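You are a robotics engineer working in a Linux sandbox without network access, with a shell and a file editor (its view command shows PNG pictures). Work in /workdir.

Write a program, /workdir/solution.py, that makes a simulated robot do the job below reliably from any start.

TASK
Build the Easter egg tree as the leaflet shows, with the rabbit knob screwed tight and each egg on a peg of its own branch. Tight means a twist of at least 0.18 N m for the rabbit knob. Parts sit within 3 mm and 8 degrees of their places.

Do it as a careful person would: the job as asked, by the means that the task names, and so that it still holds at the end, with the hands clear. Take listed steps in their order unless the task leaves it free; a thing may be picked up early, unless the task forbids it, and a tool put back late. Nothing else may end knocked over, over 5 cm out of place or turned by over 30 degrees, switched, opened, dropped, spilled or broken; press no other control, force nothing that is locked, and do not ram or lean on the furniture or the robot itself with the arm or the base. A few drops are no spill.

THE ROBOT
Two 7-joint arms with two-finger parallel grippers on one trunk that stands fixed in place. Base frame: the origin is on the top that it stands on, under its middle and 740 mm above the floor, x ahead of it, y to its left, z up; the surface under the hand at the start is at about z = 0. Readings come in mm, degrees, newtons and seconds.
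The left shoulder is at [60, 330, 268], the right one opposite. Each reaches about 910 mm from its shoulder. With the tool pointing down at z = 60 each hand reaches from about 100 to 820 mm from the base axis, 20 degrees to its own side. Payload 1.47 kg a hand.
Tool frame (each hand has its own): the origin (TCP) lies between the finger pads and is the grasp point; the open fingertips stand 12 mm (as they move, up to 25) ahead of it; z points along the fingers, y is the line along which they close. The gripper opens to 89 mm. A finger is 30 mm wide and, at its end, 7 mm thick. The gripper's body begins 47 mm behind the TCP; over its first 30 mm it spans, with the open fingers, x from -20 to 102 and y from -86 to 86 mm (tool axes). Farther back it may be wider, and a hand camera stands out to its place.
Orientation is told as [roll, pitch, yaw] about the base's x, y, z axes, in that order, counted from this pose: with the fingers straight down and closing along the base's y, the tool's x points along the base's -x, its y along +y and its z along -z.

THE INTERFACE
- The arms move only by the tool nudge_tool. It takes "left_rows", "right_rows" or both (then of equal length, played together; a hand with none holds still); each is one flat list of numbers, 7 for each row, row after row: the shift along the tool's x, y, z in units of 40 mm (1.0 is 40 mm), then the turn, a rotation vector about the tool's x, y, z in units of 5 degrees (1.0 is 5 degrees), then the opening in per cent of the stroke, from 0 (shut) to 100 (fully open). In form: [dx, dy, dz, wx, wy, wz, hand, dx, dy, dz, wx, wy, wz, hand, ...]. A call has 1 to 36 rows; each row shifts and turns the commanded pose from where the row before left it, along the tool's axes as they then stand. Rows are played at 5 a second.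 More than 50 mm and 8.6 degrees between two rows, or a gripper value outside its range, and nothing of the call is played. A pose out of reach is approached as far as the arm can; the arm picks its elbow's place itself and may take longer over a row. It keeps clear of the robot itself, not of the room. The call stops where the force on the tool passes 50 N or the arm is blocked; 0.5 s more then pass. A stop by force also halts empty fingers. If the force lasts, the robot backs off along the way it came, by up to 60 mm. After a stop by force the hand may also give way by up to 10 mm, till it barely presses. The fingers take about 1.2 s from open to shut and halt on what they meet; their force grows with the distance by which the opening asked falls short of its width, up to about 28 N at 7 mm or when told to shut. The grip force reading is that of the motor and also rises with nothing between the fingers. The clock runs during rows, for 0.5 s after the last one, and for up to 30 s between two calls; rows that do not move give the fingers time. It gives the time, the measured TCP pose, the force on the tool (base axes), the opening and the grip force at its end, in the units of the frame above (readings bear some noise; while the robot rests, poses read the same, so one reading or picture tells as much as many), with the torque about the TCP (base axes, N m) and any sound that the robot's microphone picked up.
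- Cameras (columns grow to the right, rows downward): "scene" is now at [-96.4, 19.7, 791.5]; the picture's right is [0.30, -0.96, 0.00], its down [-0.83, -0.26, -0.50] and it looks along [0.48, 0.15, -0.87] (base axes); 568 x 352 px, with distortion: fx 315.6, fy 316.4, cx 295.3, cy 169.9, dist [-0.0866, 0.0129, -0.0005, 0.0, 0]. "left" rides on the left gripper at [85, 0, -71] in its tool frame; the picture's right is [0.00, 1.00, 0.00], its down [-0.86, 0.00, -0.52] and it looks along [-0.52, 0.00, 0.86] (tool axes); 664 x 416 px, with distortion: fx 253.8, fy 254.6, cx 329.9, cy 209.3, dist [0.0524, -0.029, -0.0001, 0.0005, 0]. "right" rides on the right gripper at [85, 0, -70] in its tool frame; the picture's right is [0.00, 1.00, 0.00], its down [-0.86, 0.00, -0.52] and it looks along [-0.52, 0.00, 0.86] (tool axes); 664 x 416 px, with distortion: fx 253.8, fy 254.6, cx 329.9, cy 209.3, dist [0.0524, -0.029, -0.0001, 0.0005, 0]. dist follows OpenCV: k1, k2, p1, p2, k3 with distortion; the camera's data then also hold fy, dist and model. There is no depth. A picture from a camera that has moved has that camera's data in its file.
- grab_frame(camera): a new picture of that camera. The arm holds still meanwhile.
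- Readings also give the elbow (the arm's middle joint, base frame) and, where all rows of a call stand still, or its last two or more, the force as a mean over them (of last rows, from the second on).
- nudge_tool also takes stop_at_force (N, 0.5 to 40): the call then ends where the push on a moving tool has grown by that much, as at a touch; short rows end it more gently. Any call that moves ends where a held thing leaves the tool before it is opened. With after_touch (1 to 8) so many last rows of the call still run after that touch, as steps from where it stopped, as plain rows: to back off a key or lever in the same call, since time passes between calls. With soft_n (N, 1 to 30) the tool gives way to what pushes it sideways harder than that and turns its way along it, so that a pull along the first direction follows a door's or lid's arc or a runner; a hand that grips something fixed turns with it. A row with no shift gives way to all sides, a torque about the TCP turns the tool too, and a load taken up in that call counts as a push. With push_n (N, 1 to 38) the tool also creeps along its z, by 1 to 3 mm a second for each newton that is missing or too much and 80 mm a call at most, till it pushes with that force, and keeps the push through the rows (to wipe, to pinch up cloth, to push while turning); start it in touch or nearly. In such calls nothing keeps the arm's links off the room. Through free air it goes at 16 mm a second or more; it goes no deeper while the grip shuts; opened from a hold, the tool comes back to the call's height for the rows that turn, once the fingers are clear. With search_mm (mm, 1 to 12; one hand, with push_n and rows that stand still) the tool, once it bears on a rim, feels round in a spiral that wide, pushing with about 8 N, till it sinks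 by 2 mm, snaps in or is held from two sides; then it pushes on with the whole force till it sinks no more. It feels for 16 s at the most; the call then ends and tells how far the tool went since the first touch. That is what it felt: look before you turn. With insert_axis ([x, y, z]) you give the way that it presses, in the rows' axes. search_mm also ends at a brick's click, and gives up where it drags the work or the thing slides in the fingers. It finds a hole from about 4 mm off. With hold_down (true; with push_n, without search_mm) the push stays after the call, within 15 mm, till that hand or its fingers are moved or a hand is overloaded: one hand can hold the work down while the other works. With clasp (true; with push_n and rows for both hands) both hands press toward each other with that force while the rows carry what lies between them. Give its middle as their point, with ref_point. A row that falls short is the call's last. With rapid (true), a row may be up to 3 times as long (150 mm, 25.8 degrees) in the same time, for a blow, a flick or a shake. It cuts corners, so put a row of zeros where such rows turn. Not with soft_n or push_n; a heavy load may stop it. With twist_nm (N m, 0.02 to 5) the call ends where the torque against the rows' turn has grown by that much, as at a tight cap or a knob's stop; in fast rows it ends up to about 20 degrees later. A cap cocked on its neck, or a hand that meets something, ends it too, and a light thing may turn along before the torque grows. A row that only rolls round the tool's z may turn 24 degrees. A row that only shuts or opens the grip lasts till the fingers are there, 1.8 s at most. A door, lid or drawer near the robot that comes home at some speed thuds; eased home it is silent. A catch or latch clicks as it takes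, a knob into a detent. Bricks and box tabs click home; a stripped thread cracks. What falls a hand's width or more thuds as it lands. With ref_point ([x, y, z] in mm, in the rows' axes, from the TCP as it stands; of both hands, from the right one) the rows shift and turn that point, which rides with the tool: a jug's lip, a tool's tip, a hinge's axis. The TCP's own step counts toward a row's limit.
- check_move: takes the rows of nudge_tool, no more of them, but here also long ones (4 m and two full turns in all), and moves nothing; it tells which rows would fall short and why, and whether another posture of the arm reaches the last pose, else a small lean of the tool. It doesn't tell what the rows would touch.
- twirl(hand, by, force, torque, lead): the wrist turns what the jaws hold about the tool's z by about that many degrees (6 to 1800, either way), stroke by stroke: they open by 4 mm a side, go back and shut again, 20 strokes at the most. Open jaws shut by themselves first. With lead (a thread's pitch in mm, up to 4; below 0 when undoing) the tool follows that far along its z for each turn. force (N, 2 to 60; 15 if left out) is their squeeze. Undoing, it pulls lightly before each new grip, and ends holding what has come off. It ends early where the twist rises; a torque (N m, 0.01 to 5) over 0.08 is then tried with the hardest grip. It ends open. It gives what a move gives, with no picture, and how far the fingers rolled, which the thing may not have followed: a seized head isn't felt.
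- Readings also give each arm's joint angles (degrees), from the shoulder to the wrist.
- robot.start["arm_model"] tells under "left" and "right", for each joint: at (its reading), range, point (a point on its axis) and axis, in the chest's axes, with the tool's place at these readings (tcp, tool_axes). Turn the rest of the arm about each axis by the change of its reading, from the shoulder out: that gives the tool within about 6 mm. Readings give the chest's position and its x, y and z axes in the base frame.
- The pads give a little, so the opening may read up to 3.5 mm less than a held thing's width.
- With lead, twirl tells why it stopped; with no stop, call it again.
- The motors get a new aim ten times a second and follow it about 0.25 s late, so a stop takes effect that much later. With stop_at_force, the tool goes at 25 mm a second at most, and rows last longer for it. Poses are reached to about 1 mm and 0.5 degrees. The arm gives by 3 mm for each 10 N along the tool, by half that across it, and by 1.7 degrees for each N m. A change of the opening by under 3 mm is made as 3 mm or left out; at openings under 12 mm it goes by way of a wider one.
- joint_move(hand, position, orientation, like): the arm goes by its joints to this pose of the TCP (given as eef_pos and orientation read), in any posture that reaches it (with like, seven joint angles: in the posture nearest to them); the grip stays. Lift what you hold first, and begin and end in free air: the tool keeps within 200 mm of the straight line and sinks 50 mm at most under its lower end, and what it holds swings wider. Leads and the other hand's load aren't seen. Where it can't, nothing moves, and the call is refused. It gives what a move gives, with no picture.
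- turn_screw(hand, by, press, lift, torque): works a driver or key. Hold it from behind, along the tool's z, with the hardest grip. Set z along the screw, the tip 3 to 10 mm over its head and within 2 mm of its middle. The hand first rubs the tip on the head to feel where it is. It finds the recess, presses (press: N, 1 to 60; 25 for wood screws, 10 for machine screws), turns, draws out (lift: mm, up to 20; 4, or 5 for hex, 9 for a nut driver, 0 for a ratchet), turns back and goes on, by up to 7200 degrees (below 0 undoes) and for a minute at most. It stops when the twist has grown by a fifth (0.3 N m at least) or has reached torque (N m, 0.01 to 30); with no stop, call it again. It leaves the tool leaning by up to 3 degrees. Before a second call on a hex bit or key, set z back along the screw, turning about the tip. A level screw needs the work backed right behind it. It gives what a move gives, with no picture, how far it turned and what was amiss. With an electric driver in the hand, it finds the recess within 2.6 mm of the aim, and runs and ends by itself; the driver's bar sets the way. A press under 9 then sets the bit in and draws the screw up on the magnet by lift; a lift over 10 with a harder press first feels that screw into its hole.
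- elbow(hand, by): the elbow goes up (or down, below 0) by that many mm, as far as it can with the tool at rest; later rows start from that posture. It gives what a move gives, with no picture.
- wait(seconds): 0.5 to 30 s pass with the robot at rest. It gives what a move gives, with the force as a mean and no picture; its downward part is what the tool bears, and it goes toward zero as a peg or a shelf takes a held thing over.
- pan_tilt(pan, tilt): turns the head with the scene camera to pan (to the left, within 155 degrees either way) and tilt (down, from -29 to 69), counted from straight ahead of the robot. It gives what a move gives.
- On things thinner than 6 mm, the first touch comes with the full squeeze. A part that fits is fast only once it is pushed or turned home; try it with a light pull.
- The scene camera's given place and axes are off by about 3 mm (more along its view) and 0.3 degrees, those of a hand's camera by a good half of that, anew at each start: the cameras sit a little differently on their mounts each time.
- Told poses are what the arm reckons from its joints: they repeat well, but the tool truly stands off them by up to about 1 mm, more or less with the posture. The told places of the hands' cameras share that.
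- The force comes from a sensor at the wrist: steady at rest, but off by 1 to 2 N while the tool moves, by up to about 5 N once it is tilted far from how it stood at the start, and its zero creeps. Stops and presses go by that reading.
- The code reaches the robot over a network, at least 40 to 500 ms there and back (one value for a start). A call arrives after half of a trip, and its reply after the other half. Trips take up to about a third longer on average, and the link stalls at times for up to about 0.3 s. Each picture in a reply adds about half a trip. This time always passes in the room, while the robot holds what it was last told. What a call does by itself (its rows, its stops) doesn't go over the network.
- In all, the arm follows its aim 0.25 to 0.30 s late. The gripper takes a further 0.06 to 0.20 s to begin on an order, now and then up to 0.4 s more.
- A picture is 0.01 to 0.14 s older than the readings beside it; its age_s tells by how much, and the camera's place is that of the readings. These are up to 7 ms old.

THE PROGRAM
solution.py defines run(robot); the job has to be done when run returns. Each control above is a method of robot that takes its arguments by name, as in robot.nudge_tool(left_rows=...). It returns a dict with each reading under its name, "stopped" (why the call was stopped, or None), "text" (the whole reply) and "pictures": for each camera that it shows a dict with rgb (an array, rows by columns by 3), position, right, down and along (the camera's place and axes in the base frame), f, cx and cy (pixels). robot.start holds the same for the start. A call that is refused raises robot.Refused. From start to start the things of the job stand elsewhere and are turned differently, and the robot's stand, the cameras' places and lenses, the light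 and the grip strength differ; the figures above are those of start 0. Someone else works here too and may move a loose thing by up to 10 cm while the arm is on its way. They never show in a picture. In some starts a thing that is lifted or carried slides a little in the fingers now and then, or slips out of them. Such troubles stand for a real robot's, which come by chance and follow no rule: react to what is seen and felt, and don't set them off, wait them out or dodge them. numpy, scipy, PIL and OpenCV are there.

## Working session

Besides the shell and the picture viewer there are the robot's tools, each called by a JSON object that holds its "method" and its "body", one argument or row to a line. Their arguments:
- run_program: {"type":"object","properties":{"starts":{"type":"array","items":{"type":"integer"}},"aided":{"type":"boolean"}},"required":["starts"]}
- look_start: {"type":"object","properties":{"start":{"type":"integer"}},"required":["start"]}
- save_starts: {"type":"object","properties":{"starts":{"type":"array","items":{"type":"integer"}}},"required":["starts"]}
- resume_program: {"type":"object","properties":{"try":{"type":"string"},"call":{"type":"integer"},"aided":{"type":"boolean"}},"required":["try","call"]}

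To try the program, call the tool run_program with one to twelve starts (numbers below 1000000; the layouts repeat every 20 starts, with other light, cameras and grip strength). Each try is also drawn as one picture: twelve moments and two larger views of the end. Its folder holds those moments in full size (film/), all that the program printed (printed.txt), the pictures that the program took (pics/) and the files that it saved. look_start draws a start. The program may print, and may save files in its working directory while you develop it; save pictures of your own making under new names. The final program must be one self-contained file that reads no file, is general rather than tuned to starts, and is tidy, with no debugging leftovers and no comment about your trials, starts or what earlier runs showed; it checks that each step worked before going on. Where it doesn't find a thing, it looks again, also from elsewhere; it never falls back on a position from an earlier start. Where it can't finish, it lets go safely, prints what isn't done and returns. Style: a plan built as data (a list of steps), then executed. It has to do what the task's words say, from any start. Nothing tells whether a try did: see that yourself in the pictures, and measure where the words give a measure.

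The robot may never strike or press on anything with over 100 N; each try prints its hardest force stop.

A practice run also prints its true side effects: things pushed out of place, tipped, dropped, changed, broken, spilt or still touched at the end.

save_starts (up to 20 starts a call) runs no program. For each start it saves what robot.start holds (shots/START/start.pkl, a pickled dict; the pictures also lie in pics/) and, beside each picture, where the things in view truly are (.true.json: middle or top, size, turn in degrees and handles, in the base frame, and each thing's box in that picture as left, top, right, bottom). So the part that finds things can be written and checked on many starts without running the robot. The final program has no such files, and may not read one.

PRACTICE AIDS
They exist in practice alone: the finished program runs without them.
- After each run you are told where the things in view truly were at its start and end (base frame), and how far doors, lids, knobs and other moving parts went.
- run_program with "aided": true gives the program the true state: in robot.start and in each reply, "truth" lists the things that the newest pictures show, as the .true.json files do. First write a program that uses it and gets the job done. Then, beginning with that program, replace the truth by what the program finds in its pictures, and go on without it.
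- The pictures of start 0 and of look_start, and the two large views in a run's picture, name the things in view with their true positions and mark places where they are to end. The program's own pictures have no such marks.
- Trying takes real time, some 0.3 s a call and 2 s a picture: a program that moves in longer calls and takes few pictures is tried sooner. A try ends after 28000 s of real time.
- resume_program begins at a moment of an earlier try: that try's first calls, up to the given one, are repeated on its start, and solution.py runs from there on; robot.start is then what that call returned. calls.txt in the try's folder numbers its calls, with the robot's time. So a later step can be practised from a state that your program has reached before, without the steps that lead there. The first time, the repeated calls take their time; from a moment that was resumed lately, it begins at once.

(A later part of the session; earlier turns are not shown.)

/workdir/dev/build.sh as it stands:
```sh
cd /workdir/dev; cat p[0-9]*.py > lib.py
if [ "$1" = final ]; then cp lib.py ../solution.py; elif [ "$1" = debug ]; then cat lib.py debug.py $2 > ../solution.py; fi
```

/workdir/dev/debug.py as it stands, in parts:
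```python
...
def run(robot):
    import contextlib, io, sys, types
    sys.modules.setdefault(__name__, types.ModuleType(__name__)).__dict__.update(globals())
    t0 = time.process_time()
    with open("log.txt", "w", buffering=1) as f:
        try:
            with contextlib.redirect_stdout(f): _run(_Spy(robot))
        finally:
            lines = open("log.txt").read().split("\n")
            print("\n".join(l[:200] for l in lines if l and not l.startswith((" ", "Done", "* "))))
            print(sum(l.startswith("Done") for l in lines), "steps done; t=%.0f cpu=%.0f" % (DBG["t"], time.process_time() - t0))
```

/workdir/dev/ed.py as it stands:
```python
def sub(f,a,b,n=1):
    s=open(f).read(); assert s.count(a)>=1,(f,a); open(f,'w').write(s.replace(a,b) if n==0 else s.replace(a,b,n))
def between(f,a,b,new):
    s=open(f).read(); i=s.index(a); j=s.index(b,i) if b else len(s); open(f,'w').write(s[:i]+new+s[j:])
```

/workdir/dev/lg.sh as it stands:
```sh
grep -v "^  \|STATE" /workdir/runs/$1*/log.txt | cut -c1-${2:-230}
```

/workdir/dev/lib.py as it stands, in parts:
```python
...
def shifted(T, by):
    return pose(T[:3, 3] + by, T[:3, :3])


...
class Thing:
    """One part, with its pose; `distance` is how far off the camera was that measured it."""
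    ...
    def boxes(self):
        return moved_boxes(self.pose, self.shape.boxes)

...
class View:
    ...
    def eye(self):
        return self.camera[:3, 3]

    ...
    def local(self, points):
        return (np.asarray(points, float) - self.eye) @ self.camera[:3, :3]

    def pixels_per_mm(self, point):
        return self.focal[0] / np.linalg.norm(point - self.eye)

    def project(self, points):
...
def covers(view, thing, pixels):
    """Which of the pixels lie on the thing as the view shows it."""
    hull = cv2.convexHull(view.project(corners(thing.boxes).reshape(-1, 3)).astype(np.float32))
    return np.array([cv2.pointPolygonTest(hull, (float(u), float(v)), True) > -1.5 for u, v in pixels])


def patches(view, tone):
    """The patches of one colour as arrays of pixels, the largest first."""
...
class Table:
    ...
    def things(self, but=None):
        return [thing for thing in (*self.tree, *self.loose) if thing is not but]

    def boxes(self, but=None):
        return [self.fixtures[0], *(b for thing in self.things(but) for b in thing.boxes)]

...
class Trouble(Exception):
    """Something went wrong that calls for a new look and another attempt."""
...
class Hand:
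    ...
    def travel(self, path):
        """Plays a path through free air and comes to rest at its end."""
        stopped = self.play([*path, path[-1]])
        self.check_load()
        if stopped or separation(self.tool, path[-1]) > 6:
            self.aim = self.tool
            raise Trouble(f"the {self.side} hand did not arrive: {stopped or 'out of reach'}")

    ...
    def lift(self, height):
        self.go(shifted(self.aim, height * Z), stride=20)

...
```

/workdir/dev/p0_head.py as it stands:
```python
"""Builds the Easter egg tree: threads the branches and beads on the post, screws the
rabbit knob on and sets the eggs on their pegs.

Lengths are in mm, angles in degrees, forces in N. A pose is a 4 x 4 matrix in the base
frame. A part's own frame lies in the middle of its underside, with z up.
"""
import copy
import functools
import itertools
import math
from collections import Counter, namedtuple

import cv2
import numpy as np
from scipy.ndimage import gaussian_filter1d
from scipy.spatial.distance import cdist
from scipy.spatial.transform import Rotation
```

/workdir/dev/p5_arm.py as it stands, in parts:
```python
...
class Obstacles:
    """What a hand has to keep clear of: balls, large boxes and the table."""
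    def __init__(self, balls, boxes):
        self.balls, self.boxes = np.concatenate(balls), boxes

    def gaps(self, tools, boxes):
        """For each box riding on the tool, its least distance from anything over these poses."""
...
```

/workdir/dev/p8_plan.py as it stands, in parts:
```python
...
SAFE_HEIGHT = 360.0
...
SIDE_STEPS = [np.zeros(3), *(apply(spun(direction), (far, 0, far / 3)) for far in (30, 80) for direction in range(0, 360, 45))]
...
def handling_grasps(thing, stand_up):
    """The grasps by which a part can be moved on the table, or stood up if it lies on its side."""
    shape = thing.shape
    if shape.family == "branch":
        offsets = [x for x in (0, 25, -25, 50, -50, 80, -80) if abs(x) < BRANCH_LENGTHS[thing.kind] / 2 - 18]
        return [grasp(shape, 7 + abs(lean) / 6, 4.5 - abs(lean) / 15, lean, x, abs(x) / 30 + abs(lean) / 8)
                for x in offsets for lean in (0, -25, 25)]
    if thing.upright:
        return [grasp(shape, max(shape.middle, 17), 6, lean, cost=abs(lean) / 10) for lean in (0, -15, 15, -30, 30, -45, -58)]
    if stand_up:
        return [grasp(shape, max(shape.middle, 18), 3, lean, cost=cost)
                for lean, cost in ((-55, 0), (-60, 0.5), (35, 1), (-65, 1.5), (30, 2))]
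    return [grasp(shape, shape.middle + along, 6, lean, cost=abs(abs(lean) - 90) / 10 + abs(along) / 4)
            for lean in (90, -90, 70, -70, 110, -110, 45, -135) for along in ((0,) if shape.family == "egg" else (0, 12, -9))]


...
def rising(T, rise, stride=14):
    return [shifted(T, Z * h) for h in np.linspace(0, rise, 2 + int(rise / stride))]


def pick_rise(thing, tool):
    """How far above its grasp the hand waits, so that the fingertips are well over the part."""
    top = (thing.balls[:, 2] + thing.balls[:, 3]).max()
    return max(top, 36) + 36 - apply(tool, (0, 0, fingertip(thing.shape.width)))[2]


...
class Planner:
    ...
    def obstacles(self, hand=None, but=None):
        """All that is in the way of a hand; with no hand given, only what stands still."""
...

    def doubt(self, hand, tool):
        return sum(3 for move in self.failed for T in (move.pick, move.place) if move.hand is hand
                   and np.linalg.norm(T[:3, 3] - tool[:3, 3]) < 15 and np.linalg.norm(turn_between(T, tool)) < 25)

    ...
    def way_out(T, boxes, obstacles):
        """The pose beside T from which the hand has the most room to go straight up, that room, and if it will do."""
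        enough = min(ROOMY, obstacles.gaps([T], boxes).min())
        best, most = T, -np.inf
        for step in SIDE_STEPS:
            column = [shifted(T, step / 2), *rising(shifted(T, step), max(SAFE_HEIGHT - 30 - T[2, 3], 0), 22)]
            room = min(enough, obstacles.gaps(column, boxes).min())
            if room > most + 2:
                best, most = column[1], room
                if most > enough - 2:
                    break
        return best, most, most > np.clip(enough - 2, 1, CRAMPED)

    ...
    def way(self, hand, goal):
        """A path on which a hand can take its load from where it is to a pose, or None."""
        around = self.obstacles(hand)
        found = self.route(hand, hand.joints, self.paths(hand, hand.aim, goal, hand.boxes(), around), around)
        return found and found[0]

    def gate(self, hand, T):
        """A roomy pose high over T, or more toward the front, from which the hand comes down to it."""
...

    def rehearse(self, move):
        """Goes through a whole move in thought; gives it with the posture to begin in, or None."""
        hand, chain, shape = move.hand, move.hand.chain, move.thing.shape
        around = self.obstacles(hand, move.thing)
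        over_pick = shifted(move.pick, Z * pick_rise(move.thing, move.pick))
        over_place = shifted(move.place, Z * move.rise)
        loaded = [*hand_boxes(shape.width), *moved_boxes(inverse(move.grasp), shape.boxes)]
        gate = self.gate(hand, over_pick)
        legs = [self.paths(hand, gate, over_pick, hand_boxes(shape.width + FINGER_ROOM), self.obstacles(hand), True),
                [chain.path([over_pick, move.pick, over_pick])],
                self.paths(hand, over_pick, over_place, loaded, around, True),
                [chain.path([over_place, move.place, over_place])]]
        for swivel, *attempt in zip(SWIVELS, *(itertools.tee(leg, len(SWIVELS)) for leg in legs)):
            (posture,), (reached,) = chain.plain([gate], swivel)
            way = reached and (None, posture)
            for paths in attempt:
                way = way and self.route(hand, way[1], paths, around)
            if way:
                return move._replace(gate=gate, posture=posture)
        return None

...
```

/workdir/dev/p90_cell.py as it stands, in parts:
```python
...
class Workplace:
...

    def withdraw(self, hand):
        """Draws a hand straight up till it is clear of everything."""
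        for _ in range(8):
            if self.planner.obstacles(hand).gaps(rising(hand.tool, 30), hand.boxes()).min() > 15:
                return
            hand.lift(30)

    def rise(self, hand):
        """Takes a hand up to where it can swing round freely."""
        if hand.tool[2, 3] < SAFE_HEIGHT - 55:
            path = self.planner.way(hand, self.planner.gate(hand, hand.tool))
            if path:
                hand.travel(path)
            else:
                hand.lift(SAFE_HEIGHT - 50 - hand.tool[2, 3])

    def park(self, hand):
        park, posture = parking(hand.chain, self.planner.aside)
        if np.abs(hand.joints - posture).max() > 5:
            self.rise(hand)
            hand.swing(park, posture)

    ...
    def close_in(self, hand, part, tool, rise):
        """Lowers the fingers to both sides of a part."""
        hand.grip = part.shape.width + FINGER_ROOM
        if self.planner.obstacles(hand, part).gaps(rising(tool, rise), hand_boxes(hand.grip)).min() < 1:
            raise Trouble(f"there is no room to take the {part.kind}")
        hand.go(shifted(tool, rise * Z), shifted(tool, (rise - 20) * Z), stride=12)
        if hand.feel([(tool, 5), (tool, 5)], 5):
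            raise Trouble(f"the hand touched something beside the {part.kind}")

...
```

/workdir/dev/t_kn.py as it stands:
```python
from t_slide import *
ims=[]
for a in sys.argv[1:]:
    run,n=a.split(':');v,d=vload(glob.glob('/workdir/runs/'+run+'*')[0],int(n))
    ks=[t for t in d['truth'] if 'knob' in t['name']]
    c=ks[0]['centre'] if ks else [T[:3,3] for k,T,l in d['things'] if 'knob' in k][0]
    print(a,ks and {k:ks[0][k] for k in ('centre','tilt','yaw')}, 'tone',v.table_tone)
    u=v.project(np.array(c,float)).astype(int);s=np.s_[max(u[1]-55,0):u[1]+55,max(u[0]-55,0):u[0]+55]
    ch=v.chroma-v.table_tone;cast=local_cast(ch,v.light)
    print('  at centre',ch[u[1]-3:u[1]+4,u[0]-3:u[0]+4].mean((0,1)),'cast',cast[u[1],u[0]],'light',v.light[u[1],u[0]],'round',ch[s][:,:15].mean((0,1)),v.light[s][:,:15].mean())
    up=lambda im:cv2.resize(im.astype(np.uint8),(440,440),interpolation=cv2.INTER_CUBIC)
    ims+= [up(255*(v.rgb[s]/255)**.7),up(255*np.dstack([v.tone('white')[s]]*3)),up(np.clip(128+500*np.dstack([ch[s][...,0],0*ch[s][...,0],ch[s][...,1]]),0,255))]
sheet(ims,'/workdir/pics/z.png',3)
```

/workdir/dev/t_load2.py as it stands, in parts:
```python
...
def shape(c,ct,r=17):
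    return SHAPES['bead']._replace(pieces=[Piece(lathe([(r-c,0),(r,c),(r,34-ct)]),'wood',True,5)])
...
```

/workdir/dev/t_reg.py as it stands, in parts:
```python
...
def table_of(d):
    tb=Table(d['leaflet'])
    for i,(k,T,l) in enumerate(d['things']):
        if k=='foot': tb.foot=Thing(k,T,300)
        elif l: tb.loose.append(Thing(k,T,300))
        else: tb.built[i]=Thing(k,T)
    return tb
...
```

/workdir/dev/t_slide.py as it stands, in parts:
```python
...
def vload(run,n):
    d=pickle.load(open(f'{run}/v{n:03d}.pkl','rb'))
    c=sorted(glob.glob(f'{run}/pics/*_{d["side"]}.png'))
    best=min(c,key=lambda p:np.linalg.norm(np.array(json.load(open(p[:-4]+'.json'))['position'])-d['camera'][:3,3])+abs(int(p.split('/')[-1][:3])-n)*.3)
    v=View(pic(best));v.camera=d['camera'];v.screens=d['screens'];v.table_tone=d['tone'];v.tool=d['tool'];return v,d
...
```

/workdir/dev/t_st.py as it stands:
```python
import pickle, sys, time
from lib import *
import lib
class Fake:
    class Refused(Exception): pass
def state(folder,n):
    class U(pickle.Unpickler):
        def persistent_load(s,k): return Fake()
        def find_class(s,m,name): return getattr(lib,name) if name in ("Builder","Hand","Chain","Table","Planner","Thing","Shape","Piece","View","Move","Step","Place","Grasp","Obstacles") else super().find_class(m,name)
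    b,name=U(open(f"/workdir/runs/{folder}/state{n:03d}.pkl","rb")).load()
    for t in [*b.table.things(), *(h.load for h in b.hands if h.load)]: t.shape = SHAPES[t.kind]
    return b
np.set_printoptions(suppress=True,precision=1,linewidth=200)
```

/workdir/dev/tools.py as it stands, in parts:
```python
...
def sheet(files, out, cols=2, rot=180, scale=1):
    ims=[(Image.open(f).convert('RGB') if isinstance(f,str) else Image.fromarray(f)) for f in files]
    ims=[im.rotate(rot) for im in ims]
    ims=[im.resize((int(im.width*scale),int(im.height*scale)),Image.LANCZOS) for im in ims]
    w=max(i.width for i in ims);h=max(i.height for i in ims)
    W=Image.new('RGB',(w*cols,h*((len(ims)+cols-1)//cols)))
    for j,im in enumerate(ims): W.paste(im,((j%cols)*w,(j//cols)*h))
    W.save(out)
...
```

```bash
cd /workdir/dev; cat > /tmp/e.py <<'EOF'
from ed import *
between('p90_cell.py','    def withdraw(self, hand):','    def park(self, hand):','''    def withdraw(self, hand):
        """Draws a hand straight up till it is clear of the parts, or as far as it gets."""
        parts = Obstacles([thing.balls for thing in self.table.things()], self.table.fixtures)
        with contextlib.suppress(Trouble):
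            for _ in range(8):
                if parts.gaps(rising(hand.tool, 30), hand.boxes()).min() > 15:
                    return
                hand.lift(30)

    def rise(self, hand):
        """Takes a hand up to where it can swing round freely, by the first way that it can keep to."""
        ways = self.planner.ways_up(hand)
        while hand.tool[2, 3] < SAFE_HEIGHT - 55:
            path = next(ways, None)
            if path is None:
                raise Trouble(f"the {hand.side} hand cannot get up")
            with contextlib.suppress(Trouble):
                hand.travel(path)

''')
sub('p90_cell.py','self.planner.obstacles(hand, part).gaps(rising(tool, rise)','self.planner.obstacles(but=part).gaps(rising(tool, rise)')
sub('p0_head.py','import copy\n','import contextlib\nimport copy\n')
sub('p5_arm.py','np.concatenate(balls), boxes','np.concatenate([np.zeros((0, 4)), *balls]), boxes')
sub('p8_plan.py','    def rehearse(self, move):','''    def ways_up(self, hand):
        """Paths that take a hand up, each from where it then is: the planned way, else a step aside and straight up."""
        path = self.way(hand, self.gate(hand, hand.tool))
        if path:
            yield path
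        around = self.obstacles(hand)
        for step in sorted(SIDE_STEPS, key=lambda s: -around.gaps(column(hand.aim, s), hand.boxes()).min() // 5):
            if self.obstacles().gaps(column(hand.aim, step)[:2], hand.boxes()).min() > 0 or not step.any():
                yield hand.chain.path([hand.aim, *column(hand.aim, step)], 22)

    def rehearse(self, move):''')
sub('p8_plan.py','''            column = [shifted(T, step / 2), *rising(shifted(T, step), max(SAFE_HEIGHT - 30 - T[2, 3], 0), 22)]
            room = min(enough, obstacles.gaps(column, boxes).min())
            if room > most + 2:
                best, most = column[1], room
''','''            room = min(enough, obstacles.gaps(column(T, step), boxes).min())
            if room > most + 2:
                best, most = shifted(T, step), room
''')
sub('p8_plan.py','def pick_rise(thing, tool):','''def column(T, step):
    """Poses that lead a step aside from T, and then straight up above everything."""
    return [shifted(T, step / 2), *rising(shifted(T, step), max(SAFE_HEIGHT - 30 - T[2, 3], 0), 22)]


def pick_rise(thing, tool):''')
sub('p8_plan.py','for x in offsets for lean in (0, -25, 25)]','for x in offsets for lean in (0, -25, 25, -40, 40)]')
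EOF
python3 /tmp/e.py; sh build.sh; grep STATE ../runs/021_start22/log.txt | tail -12; cat > t_up.py <<'EOF'
from t_st import *
b=state(sys.argv[1],int(sys.argv[2]))
h=b.move.hand;print(h.side,h.tool[:3,3],h.aim[:3,3],b.planner.aside)
parts=Obstacles([t.balls for t in b.table.things()],b.table.fixtures);print('parts gap',parts.gaps(rising(h.tool,30),h.boxes()).min())
for p in b.planner.ways_up(h): print(len(p),[T[:3,3].round() for T in (p[0],p[1],p[len(p)//2],p[-1])],round(b.planner.obstacles(h).gaps(p,h.boxes()).min()))
EOF
python3 t_up.py 021_start22 131; python3 t_up.py 021_start22 132
```

```text
 STATE 74 thread
 STATE 91 thread
 STATE 108 thread
 STATE 124 thread
 STATE 129 recover
 STATE 132 recover
 STATE 133 recover
 STATE 134 recover
 STATE 135 recover
 STATE 136 recover
 STATE 137 recover
 STATE 138 recover
right [215.1 385.2 154.9] [215.1 385.2 154.9] 135
parts gap 30.0Traceback (most recent call last):
  File "/tmp/e.py", line 1, in <module>
    from ed import *
ModuleNotFoundError: No module named 'ed'
Traceback (most recent call last):
  File "/workdir/dev/t_up.py", line 2, in <module>
    b=state(sys.argv[1],int(sys.argv[2]))
  File "/workdir/dev/t_st.py", line 10, in state
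    b,name=U(open(f"/workdir/runs/{folder}/state{n:03d}.pkl","rb")).load()
             ~~~~^^^^^^^^^^^^^^^^^^^^^^^^^^^^^^^^^^^^^^^^^^^^^^^^^
FileNotFoundError: [Errno 2] No such file or directory: '/workdir/runs/021_start22/state131.pkl'
Traceback (most recent call last):
  File "/workdir/dev/t_up.py", line 5, in <module>
    for p in b.planner.ways_up(h): print(len(p),[T[:3,3].round() for T in (p[0],p[1],p[len(p)//2],p[-1])],round(b.planner.obstacles(h).gaps(p,h.boxes()).min()))
             ^^^^^^^^^^^^^^^^^
AttributeError: 'Planner' object has no attribute 'ways_up'
```

```bash
cd /workdir/dev; PYTHONPATH=. python3 /tmp/e.py; sh build.sh; python3 t_up.py 021_start22 129; python3 t_up.py 021_start22 132; grep -A12 "PICK #124" ../runs/021_start22/log.txt | cut -c1-260;  grep -A12 "STATE 129" ../runs/021_start22/log.txt | cut -c1-260
```

```text
right [214.9 385.3  95.1] [215.4 384.9  94.4] 135
parts gap 30.0
21 [array([235., 386., 101.]), array([255., 386., 108.]), array([275., 296., 223.]), array([245., 178., 360.])] 18
15 [array([235., 385., 101.]), array([255., 385., 108.]), array([295., 385., 207.]), array([295., 385., 357.])] 18
15 [array([230., 371., 101.]), array([244., 357., 108.]), array([272., 328., 207.]), array([272., 328., 357.])] 19
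15 [array([229., 399., 101.]), array([244., 413., 108.]), array([272., 441., 207.]), array([272., 441., 357.])] 8
13 [array([230., 385.,  99.]), array([245., 385., 104.]), array([245., 385., 212.]), array([245., 385., 340.])] -15
13 [array([226., 374.,  99.]), array([237., 364., 104.]), array([237., 364., 212.]), array([237., 364., 340.])] -13
13 [array([226., 395.,  99.]), array([237., 406., 104.]), array([237., 406., 212.]), array([237., 406., 340.])] -25
15 [array([216., 405., 101.]), array([215., 425., 108.]), array([215., 465., 207.]), array([215., 465., 357.])] -26
15 [array([216., 365., 101.]), array([215., 345., 108.]), array([215., 305., 207.]), array([215., 305., 357.])] -27
13 [array([215., 370.,  99.]), array([215., 355., 104.]), array([215., 355., 212.]), array([215., 355., 340.])] -35
13 [array([215., 385.,  94.]), array([215., 385.,  94.]), array([215., 385., 202.]), array([215., 385., 330.])] -42
13 [array([215., 400.,  99.]), array([215., 415., 104.]), array([215., 415., 212.]), array([215., 415., 340.])] -46
right [215.1 385.2 154.9] [215.1 385.2 154.9] 135
parts gap 30.0
17 [array([230., 385., 160.]), array([245., 385., 165.]), array([250., 281., 262.]), array([245., 177., 360.])] 2
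12 [array([230., 371., 162.]), array([243., 357., 168.]), array([272., 329., 247.]), array([272., 329., 357.])] 6
12 [array([235., 385., 162.]), array([255., 385., 168.]), array([295., 385., 247.]), array([295., 385., 357.])] 5
12 [array([229., 399., 162.]), array([243., 413., 168.]), array([272., 442., 247.]), array([272., 442., 357.])] -3
10 [array([230., 385., 160.]), array([245., 385., 165.]), array([245., 385., 252.]), array([245., 385., 340.])] -2
10 [array([226., 375., 160.]), array([236., 364., 165.]), array([236., 364., 252.]), array([236., 364., 340.])] -4
10 [array([226., 396., 160.]), array([236., 406., 165.]), array([236., 406., 252.]), array([236., 406., 340.])] -10
12 [array([215., 365., 162.]), array([215., 345., 168.]), array([215., 305., 247.]), array([215., 305., 357.])] -14
10 [array([215., 370., 160.]), array([215., 355., 165.]), array([215., 355., 252.]), array([215., 355., 340.])] -19
12 [array([215., 405., 162.]), array([215., 425., 168.]), array([215., 465., 247.]), array([215., 465., 357.])] -18
10 [array([215., 385., 155.]), array([215., 385., 155.]), array([215., 385., 242.]), array([215., 385., 330.])] -32
10 [array([215., 400., 160.]), array([215., 415., 165.]), array([215., 415., 252.]), array([215., 415., 340.])] -30
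10 [array([204., 396., 160.]), array([194., 406., 165.]), array([194., 406., 252.]), array([194., 406., 340.])] -52
 PICK #124 t=310 shortest branch [212. 419.   7.] right c=11.0 off=-34 lean=-25 roll=19>8 J3=-0 aside=135 to [249. 256.  31.]
  #125 t=317 joint l n=0  p=[-243.1, 635.0, 390.0] o=[-0.1, 0.2, -45.1] F=[0.6, 0.1, 0.0] M=[-0.02, 0.08, -0.01] w=47.5 q=[-129, -8, -5, 100, -1, 89, 1] 
  #126 t=320 nudge r n=11  p=[330.1, 22.7, 359.0] o=[0.0, 0.0, -90.5] F=[0.2, 0.0, -0.2] M=[0.01, 0.03, 0.01] w=48.0 q=[12, -8, 37, 102, 5, 84, -41] 
      lag [ 2.  0. -1.] [ 0.    0.   -0.04]
  #127 t=322 joint r n=0  p=[244.6, 177.5, 360.0] o=[0.1, -0.2, -91.4] F=[0.0, 0.2, 0.1] M=[-0.02, 0.01, 0.01] w=48.0 q=[68, 14, 2, 78, -1, 88, -18] 
  #128 t=328 nudge r n=22  p=[214.9, 385.3, 95.1] o=[0.1, 25.2, -83.4] F=[0.3, -0.3, -0.7] M=[0.06, 0.04, 0.04] w=88.8 q=[71, 45, 7, 82, 8, 29, -28] 
      lag [-0.53  0.45  0.67] [ 0.21 -0.07  0.1 ]
  #129 picture right
   seen shortest branch 211.5 420.1
Setback in step 'thread shortest branch': there is no room to take the shortest branch
 STATE 129 recover
  #130 t=330 nudge r n=3  p=[215.1, 385.5, 124.9] o=[0.1, 25.2, -83.5] F=[-0.2, 0.1, -0.6] M=[0.01, -0.04, 0.0] w=42.8 q=[71, 43, 7, 82, 8, 32, -27] 
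      lag [-0.33  0.65  0.47] [ 0.21 -0.07 -0.  ]
 STATE 129 recover
  #130 t=330 nudge r n=3  p=[215.1, 385.5, 124.9] o=[0.1, 25.2, -83.5] F=[-0.2, 0.1, -0.6] M=[0.01, -0.04, 0.0] w=42.8 q=[71, 43, 7, 82, 8, 32, -27] 
      lag [-0.33  0.65  0.47] [ 0.21 -0.07 -0.  ]
  #131 t=331 nudge r n=3  p=[215.0, 385.2, 155.0] o=[0.1, 25.2, -83.4] F=[0.1, -0.6, -0.4] M=[0.09, 0.01, 0.02] w=42.8 q=[71, 40, 7, 81, 7, 36, -26] 
      lag [-0.43  0.35  0.57] [ 0.21 -0.07  0.1 ]
  #132 t=332 nudge r n=3  p=[215.1, 385.2, 154.9] o=[0.0, 25.2, -83.4] F=[0.0, -0.3, -0.4] M=[0.05, 0.0, 0.01] w=42.8 q=[71, 40, 7, 81, 7, 36, -26] right hand out of reach, approached as far as the arm can: row 1 (row 1: the arm would meet the other arm; short
* #132 right hand out of reach, approached as far as the arm can: row 1 (row 1: the arm would meet the other arm; short by 15.0 mm and 0.0 degrees)
      lag [ -0.33   0.35 -29.53] [0.2  0.02 0.14]
Setback in step 'thread shortest branch': the right hand did not arrive: out of reach
 STATE 132 recover
  #133 t=333 nudge r n=3  p=[215.1, 385.2, 155.0] o=[0.1, 25.2, -83.4] F=[0.1, -0.4, -0.4] M=[0.07, 0.02, 0.02] w=42.8 q=[71, 40, 7, 81, 7, 36, -26] right hand out of reach, approached as far as the arm can: row 1 (row 1: the arm would meet the other arm; shor
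* #133 right hand out of reach, approached as far as the arm can: row 1 (row 1: the arm would meet the other arm; short by 15.0 mm and 0.0 degrees)
      lag [  0.    0.  -29.9] [ 0.01 -0.09 -0.04]
```

```bash
cd /workdir/dev; cat > /tmp/e.py <<'EOF'
from ed import *
between('p8_plan.py','    def ways_up(self, hand):','    def rehearse(self, move):','''    def ways_up(self, hand):
        """Paths that take a hand up, each from where it then is: the planned way, else a step aside and straight up."""
        if path := self.way(hand, self.gate(hand, hand.tool)):
            yield path
        around, boxes = self.obstacles(hand), hand.boxes()
        for step in sorted(SIDE_STEPS, key=lambda s: -around.gaps(column(hand.aim, s), boxes).min() // 5):
            if not step.any() or self.parts().gaps(column(hand.aim, step), boxes).min() > 2:
                yield hand.chain.path([hand.aim, *column(hand.aim, step)], 22)

''')
sub('p8_plan.py','    def doubt(self, hand, tool):','''    def parts(self):
        """The obstacles that the robot does not keep clear of by itself."""
        return Obstacles([thing.balls for thing in self.table.things()], self.table.fixtures)

    def doubt(self, hand, tool):''')
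sub('p90_cell.py','''        parts = Obstacles([thing.balls for thing in self.table.things()], self.table.fixtures)
''','')
sub('p90_cell.py','if parts.gaps(rising(hand.tool, 30)','if self.planner.parts().gaps(rising(hand.tool, 30)')
EOF
PYTHONPATH=. python3 /tmp/e.py; sh build.sh; python3 t_up.py 021_start22 129 | head -4; python3 t_kn.py 021_start28:263 021_start28:264 021_start28:271; grep -c . reg0.txt; grep -v " ok " reg0.txt | cut -c1-100 | head -90
```

```text
right [214.9 385.3  95.1] [215.4 384.9  94.4] 135
parts gap 30.0
21 [array([235., 386., 101.]), array([255., 386., 108.]), array([275., 296., 223.]), array([245., 178., 360.])] 18
15 [array([235., 385., 101.]), array([255., 385., 108.]), array([295., 385., 207.]), array([295., 385., 357.])] 18
021_start28:263 [] tone [ 0.15 -0.13]
  at centre [-0.12  0.02] cast [-0.02 -0.  ] light 4.405423 round [ 0.01 -0.02] 3.8169022
1274
/020_start0:20 l short branch MISS 746
/020_start0:39 l rabbit knob EXTRA [453. 200.  41.] up=False 320
/020_start0:39 l rabbit knob EXTRA [379. 202.  41.] up=False 321
/020_start0:39 l rabbit knob EXTRA [366. 451.  16.] up=False 931
/020_start0:92 l rabbit knob EXTRA [378. 210.  41.] up=False 379
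/020_start0:208 l rabbit knob EXTRA [101. 294.  16.] up=False 825
/020_start0:244 l blue egg NEARMISS 175
/020_start0:286 l yellow egg NEARMISS 209
/020_start0:291 s yellow egg EXTRA [477. -66.  22.] up=True 1176
/020_start8:5 s purple egg MISS 1080
/020_start8:7 l shortest branch MISS 467
/020_start8:19 l pink egg MISS 1793
/020_start8:25 l long branch MISS 844
/020_start8:43 l rabbit knob MISS 1275
/020_start8:60 l rabbit knob NEARMISS 210
/020_start8:74 s purple egg MISS 1082
/020_start8:76 s purple egg MISS 1082
/020_start8:78 s purple egg MISS 1082
/020_start8:80 s purple egg MISS 1082
/020_start8:82 s purple egg MISS 1082
/020_start8:84 s purple egg MISS 1082
/020_start8:86 s purple egg MISS 1082
/020_start8:88 s purple egg MISS 1082
021_start21:39 r pink egg MISS 766
021_start21:75 r rabbit knob EXTRA [257. 156.  16.] up=False 876
021_start21:92 r rabbit knob EXTRA [ 347. -167.   41.] up=False 378
021_start21:109 r pink egg MISS 1071
021_start22:5 s rabbit knob MISS 1113
021_start22:25 r shortest branch MISS 614
021_start22:56 r rabbit knob EXTRA [ 248. -315.   16.] up=False 1034
021_start22:74 l short branch MISS 492
021_start22:108 r rabbit knob EXTRA [371. -50.  41.] up=False 383
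021_start22:108 r rabbit knob EXTRA [284. -51.  41.] up=False 382
021_start23:23 l short branch MISS 637
021_start23:40 l rabbit knob EXTRA [345. 434.  16.] up=False 997
021_start23:101 l rabbit knob EXTRA [234. 164.  41.] up=False 383
021_start23:101 l rabbit knob EXTRA [321. 167.  41.] up=False 383
021_start23:101 l shortest branch MISS 818
021_start23:118 r rabbit knob EXTRA [ 112. -328.   16.] up=False 1180
021_start24:54 l long branch NEARMISS 318
021_start24:120 r rabbit knob EXTRA [335.  91.  41.] up=False 382
021_start24:120 r rabbit knob EXTRA [392.  27.  41.] up=False 382
021_start24:140 r rabbit knob EXTRA [400.  30.  39.] up=True 341
021_start24:330 l yellow egg NEARMISS 177
021_start28:5 s purple egg MISS 1182
021_start28:19 l pink egg MISS 1788
021_start28:25 l long branch MISS 855
021_start28:60 l rabbit knob NEARMISS 216
021_start28:97 l rabbit knob MISS 856
021_start28:166 s purple egg MISS 1083
021_start28:169 r bead MISS 701
021_start28:185 r rabbit knob EXTRA [105. 312.  16.] up=False 394
021_start28:185 r pink egg MISS 1162
021_start28:204 l rabbit knob EXTRA [235. 496.  16.] up=False 960
021_start28:240 r rabbit knob EXTRA [ 108. -301.   16.] up=False 1343
021_start28:263 l rabbit knob NEARMISS 206
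021_start28:268 s purple egg MISS 1083
021_start28:271 l rabbit knob WRONG up=False e=18 228
021_start28:295 s rabbit knob EXTRA [206. -14.  16.] up=False 872
021_start28:295 s purple egg MISS 1080
021_start28:295 s rabbit knob MISS 943
021_start28:463 r rabbit knob EXTRA [344. 226.  41.] up=False 236
021_start28:525 r purple egg NEARMISS 181
021_start31:39 l shortest branch MISS 3061
021_start31:86 l rabbit knob EXTRA [  40. -106.   16.] up=False 968
021_start31:102 l rabbit knob EXTRA [200. 134.  41.] up=False 383
021_start31:102 l rabbit knob EXTRA [264. 192.  41.] up=False 383
021_start31:118 l rabbit knob EXTRA [198. 132.  41.] up=False 338
021_start31:132 s rabbit knob EXTRA [257. 196.  41.] up=False 913
021_start31:221 r rabbit knob EXTRA [  62. -275.   16.] up=False 1345
021_start31:272 l rabbit knob EXTRA [183. 117.  41.] up=False 271
021_start31:306 r rabbit knob NEARMISS 251
021_start31:344 r rabbit knob EXTRA [359.  98.  41.] up=False 304
021_start31:344 r rabbit knob NEARMISS 286
021_start31:364 r rabbit knob NEARMISS 313Traceback (most recent call last):
  File "/workdir/dev/t_kn.py", line 6, in <module>
    c=ks[0]['centre'] if ks else [T[:3,3] for k,T,l in d['things'] if 'knob' in k][0]
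                                 ~~~~~~~~~~~~~~~~~~~~~~~~~~~~~~~~~~~~~~~~~~~~~~~~~^^^
IndexError: list index out of range
```

View /workdir/pics/z.png

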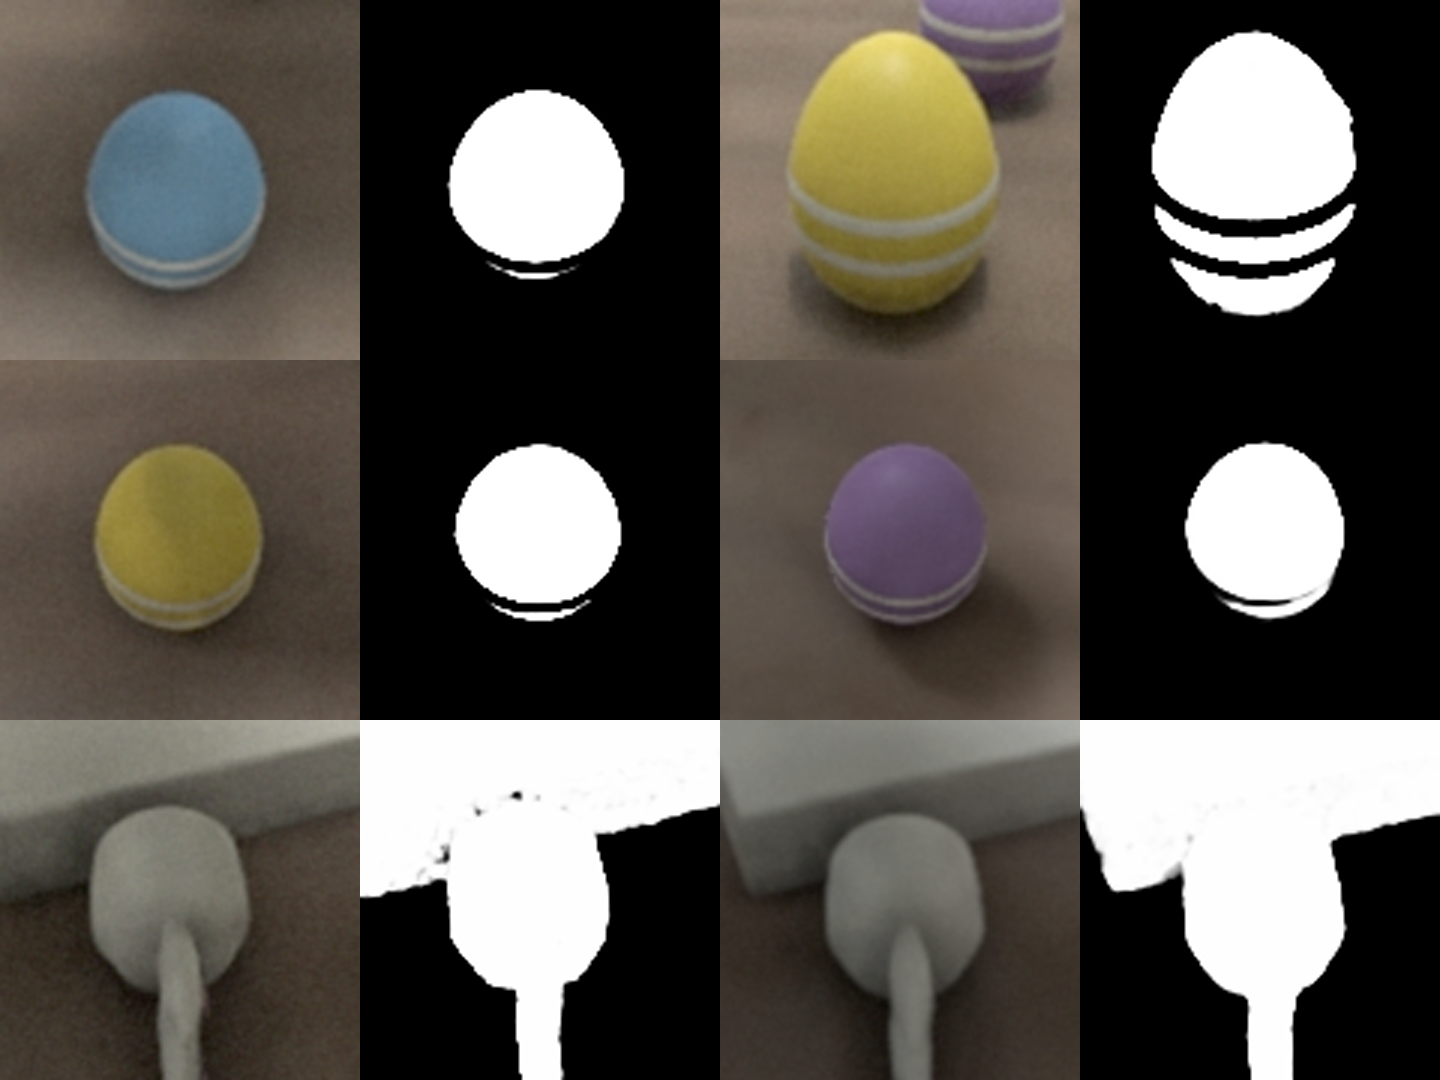

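```bash
cd /workdir/dev; cat > t_x.py <<'EOF'
from t_reg import *
for a in sys.argv[1:]:
    run,n,tone=a.split(':');v,d=vload(glob.glob('/workdir/runs/'+run+'*')[0],int(n));tb=table_of(d)
    for px,area in patches(v,tone):
        if area<300: continue
        print(a,area,px.mean(0).round(),[(t.kind,v.local(t.middle).round(),round(covers(v,t,px[::12]).mean(),2)) for t in tb.built.values() if t.shape.tone==tone])
EOF
python3 t_x.py 020_start0:244:blue 020_start0:286:yellow 021_start24:330:yellow 021_start28:525:purple; python3 t_kn.py 021_start28:263 021_start28:271 021_start31:306 
```

```text
020_start0:244:blue 2624 [327. 200.] [('blue egg', array([-207., -105.,  -10.]), np.float64(1.0))]
020_start0:286:yellow 4953 [329. 159.] [('yellow egg', array([-369.,   66.,  -22.]), np.float64(1.0))]
021_start24:330:yellow 2334 [330. 201.] [('yellow egg', array([-426.,  -16.,   -3.]), np.float64(1.0))]
021_start28:525:purple 2334 [326. 198.] [('purple egg', array([-416.,   99.,   17.]), np.float64(1.0))]
021_start28:263 [] tone [ 0.15 -0.13]
  at centre [-0.12  0.02] cast [-0.02 -0.  ] light 4.405423 round [ 0.01 -0.02] 3.8169022
021_start28:271 {'centre': [205.0, -10.0, 29.0], 'tilt': 0, 'yaw': 29.0} tone [ 0.15 -0.13]
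  at centre [-0.13  0.09] cast [-0.  0.] light 4.756556 round [-0.12  0.08] 3.9595034
021_start31:306 [] tone [ 0.18 -0.16]
  at centre [-0.12  0.01] cast [-0.01  0.  ] light 4.1021476 round [-0.14 -0.09] 4.2937636
```

View /workdir/pics/z.png

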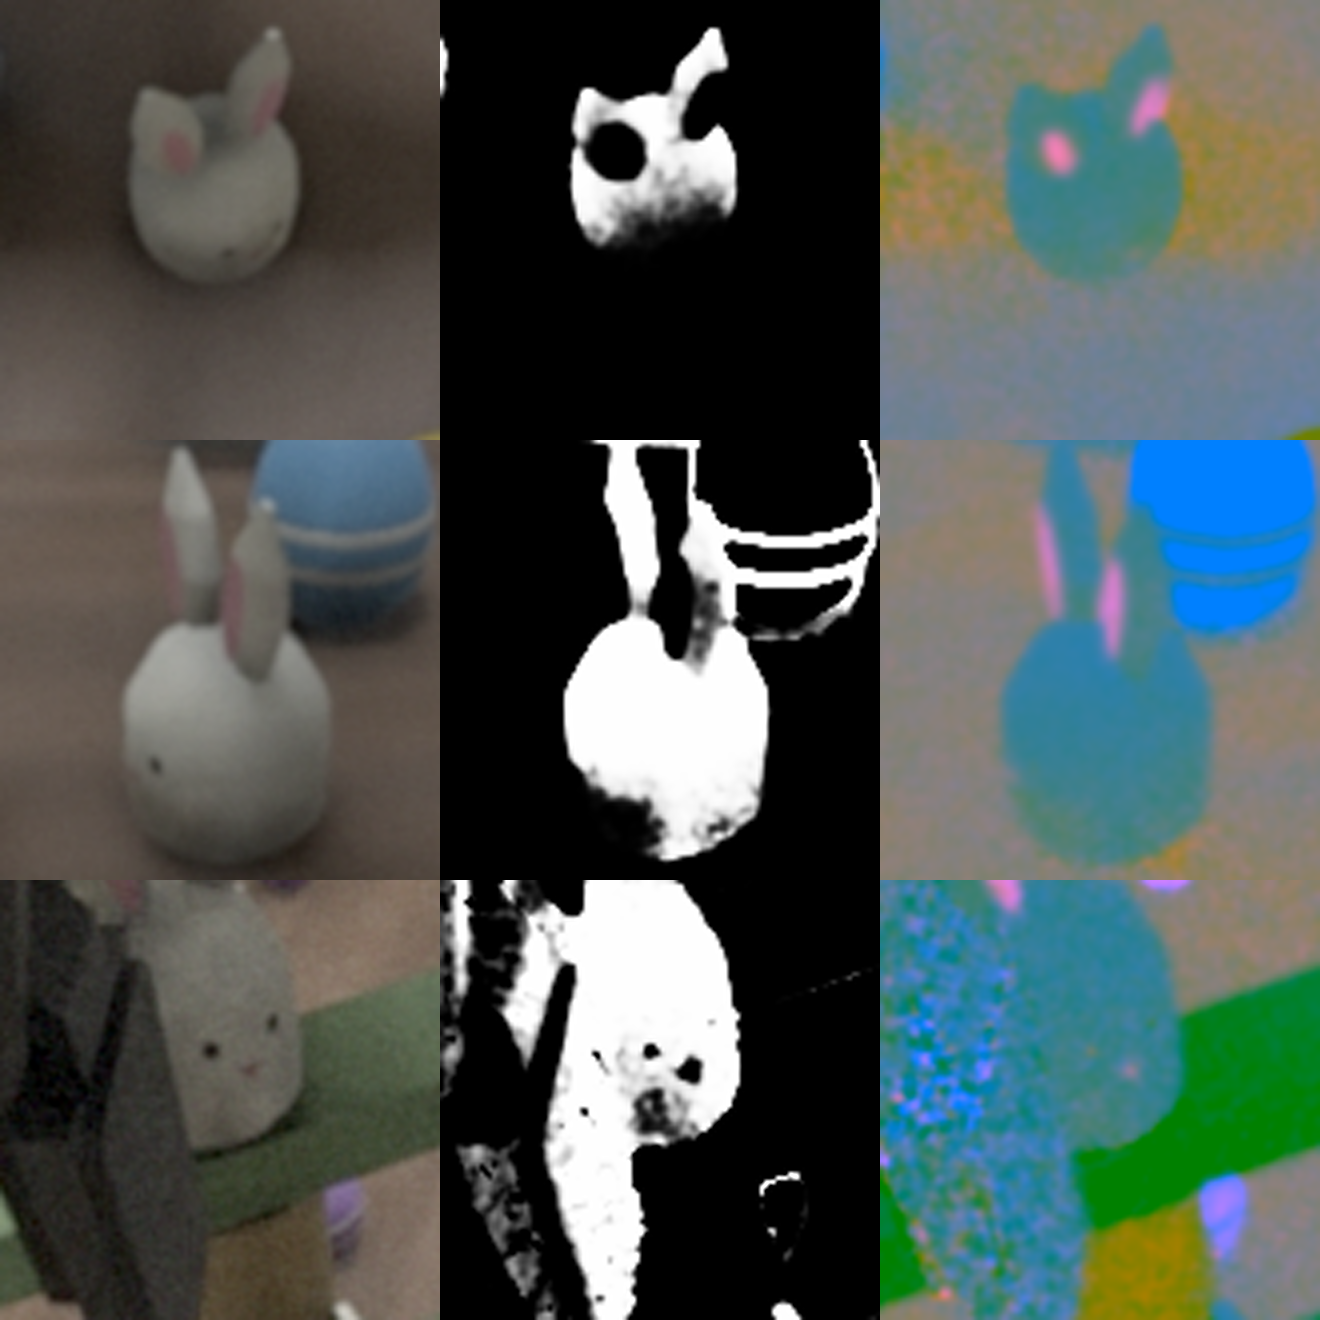

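```bash
cd /workdir/dev; cat > t_ex.py <<'EOF'
"""python3 t_ex.py reg.txt pattern: crops of the listed cases"""
from t_reg import *
ims=[]
for l in open(sys.argv[1]):
    if not re.search(sys.argv[2],l): continue
    run,n=l.split()[0].strip('/').split(':');v,d=vload(glob.glob('/workdir/runs/*'+run)[0],int(n))
    m=re.search(r'\[(.*)\]',l)
    if m: c=np.array(m.group(1).split(),float)
    else:
        kind=re.search(r' [lrs] (.*?) [A-Z]',l).group(1)
        c=min((Thing(k,T).middle for k,T,lo in d['things'] if lo and k==kind),key=lambda p:abs(np.sum((v.eye-p)**2)/v.eye[2]-float(l.split()[-1])))
    u=v.project(c).astype(int);R=int(np.clip(70*v.pixels_per_mm(c),30,80));P=lambda im:np.pad(im,((R,R),(R,R),(0,0)))[u[1]:u[1]+2*R,u[0]:u[0]+2*R]
    im=cv2.resize(P((255*(v.rgb/255)**.7).astype(np.uint8)),(240,240),interpolation=cv2.INTER_CUBIC)
    cv2.putText(im,f'{run[-2:]}:{n} {l.split()[1]} {l.split()[-1]}',(2,14),0,.5,(255,255,0));ims.append(im)
sheet(ims[:24],'/workdir/pics/z.png',6)
EOF
python3 t_ex.py reg0.txt 'EXTRA.* (16|22)\.\]|knob (NEAR)?MISS'
```

```text
(no output)
```

View /workdir/pics/z.png

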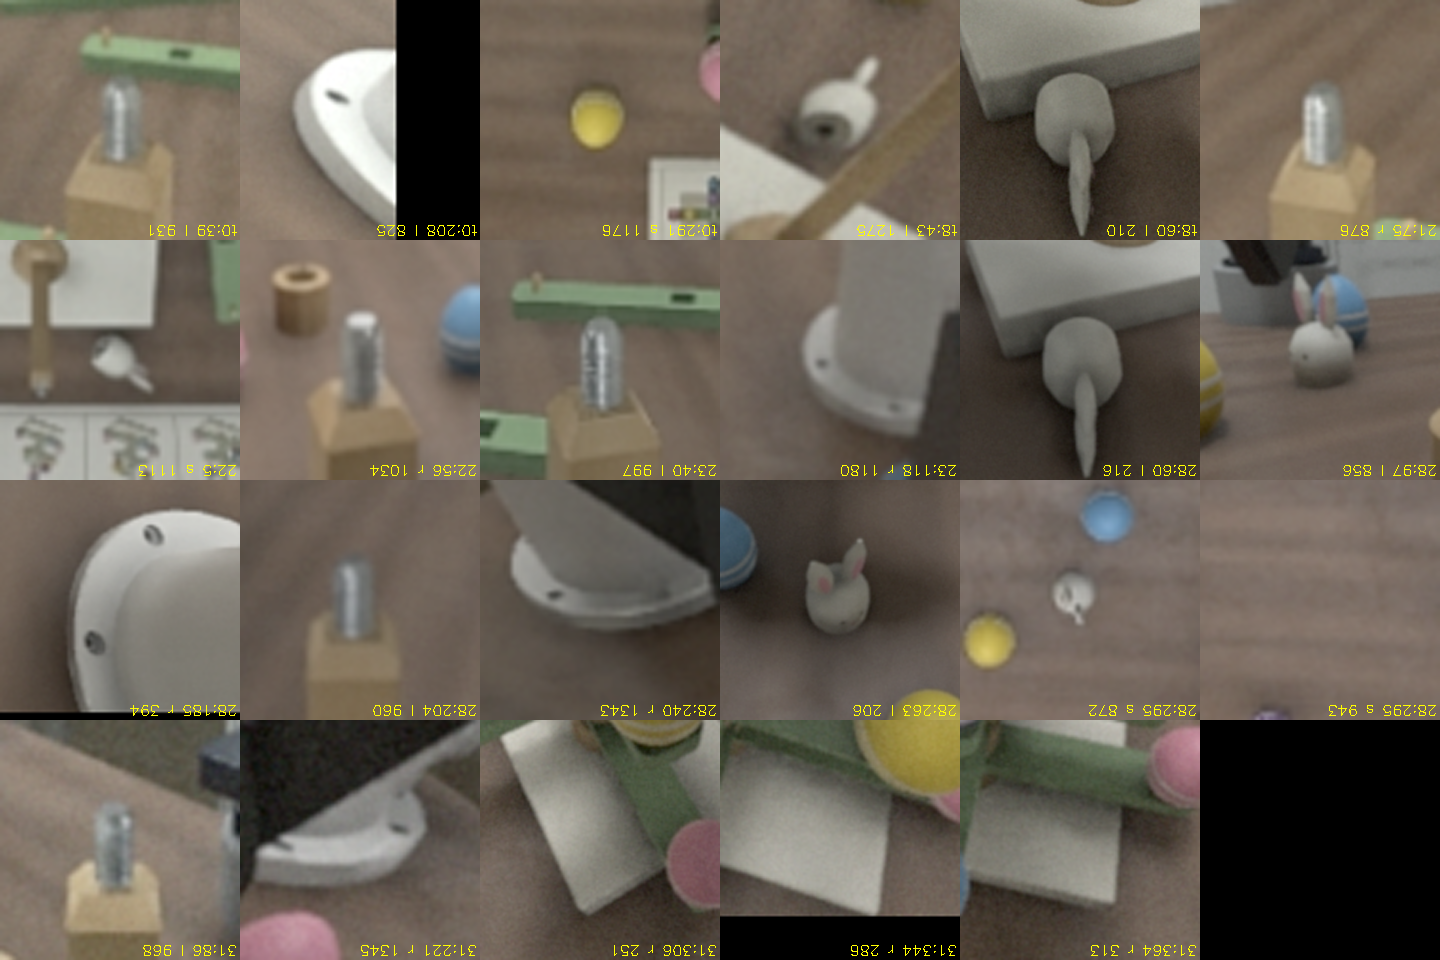

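```bash
cd /workdir/dev; for r in 021_start24 021_start31 021_start28 021_start21 021_start23; do echo $r; sh lg.sh $r 150 | grep -n "PICK\|Setback" | grep -B1 Setback | head -20; done; ls ../runs/021_start31 | grep -v "^[dv][0-9]\|^state"; ls ../runs
```

```text
021_start24
16: PICK #44 t=108 long branch [475. 460.   7.] left c=6.7 off=76 lean=-0 roll=-5>-12 J3=0 aside=60 to [461.  40. 115.]
17:Setback in step 'thread long branch': the fingers did not close on the long branch
021_start31
2: PICK #7 t=17 foot [221. 151.  12.] right c=0.6 off=0 lean=-0 roll=62>89 J3=0 aside=60 to [242. 114. 196.]
4:Setback in step 'site foot': the foot is not where it was seen
--
43: PICK #118 t=290 shortest branch [350. 479.   7.] left c=5.9 off=42 lean=-0 roll=-20>-84 J3=-0 aside=60 to [245.  89. 211.]
45:Setback in step 'thread shortest branch': the shortest branch slipped out of the left hand
021_start28
21: PICK #110 t=265 long branch [180. 480.   7.] left c=9.1 off=88 lean=-0 roll=-9>-36 J3=-0 aside=60 to [320. 104. 115.]
28:Setback in step 'thread long branch': the long branch does not go down to its place
--
60: PICK #259 t=595 rabbit knob [206. -10.  14.] left c=2.7 off=0 lean=-0 roll=-23>-46 J3=0 aside=60 to [307. 187. 228.]
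61:Setback in step 'screw on rabbit knob': the rabbit knob is not where it was seen
--
65: PICK #282 t=649 rabbit knob [ 229. -211.   14.] left c=3.6 off=0 lean=-0 roll=132>134 J3=0 aside=60 to [307. 187. 228.]
66:Setback in step 'screw on rabbit knob': the rabbit knob lies otherwise than it seemed
021_start21
021_start23
calls.txt
film
film.png
log.txt
pics
printed.txt
solution.py
003_start13
004_start0
005_start0
006_start0
007_start0
008_start0
009_start0
010_start0
011_start0
012_start0
013_start0
014_start0
015_start1
015_start2
015_start3
016_start3
017_start8
018_start3
019_start3
020_start0
020_start8
021_start21
021_start22
021_start23
021_start24
021_start28
021_start31
```

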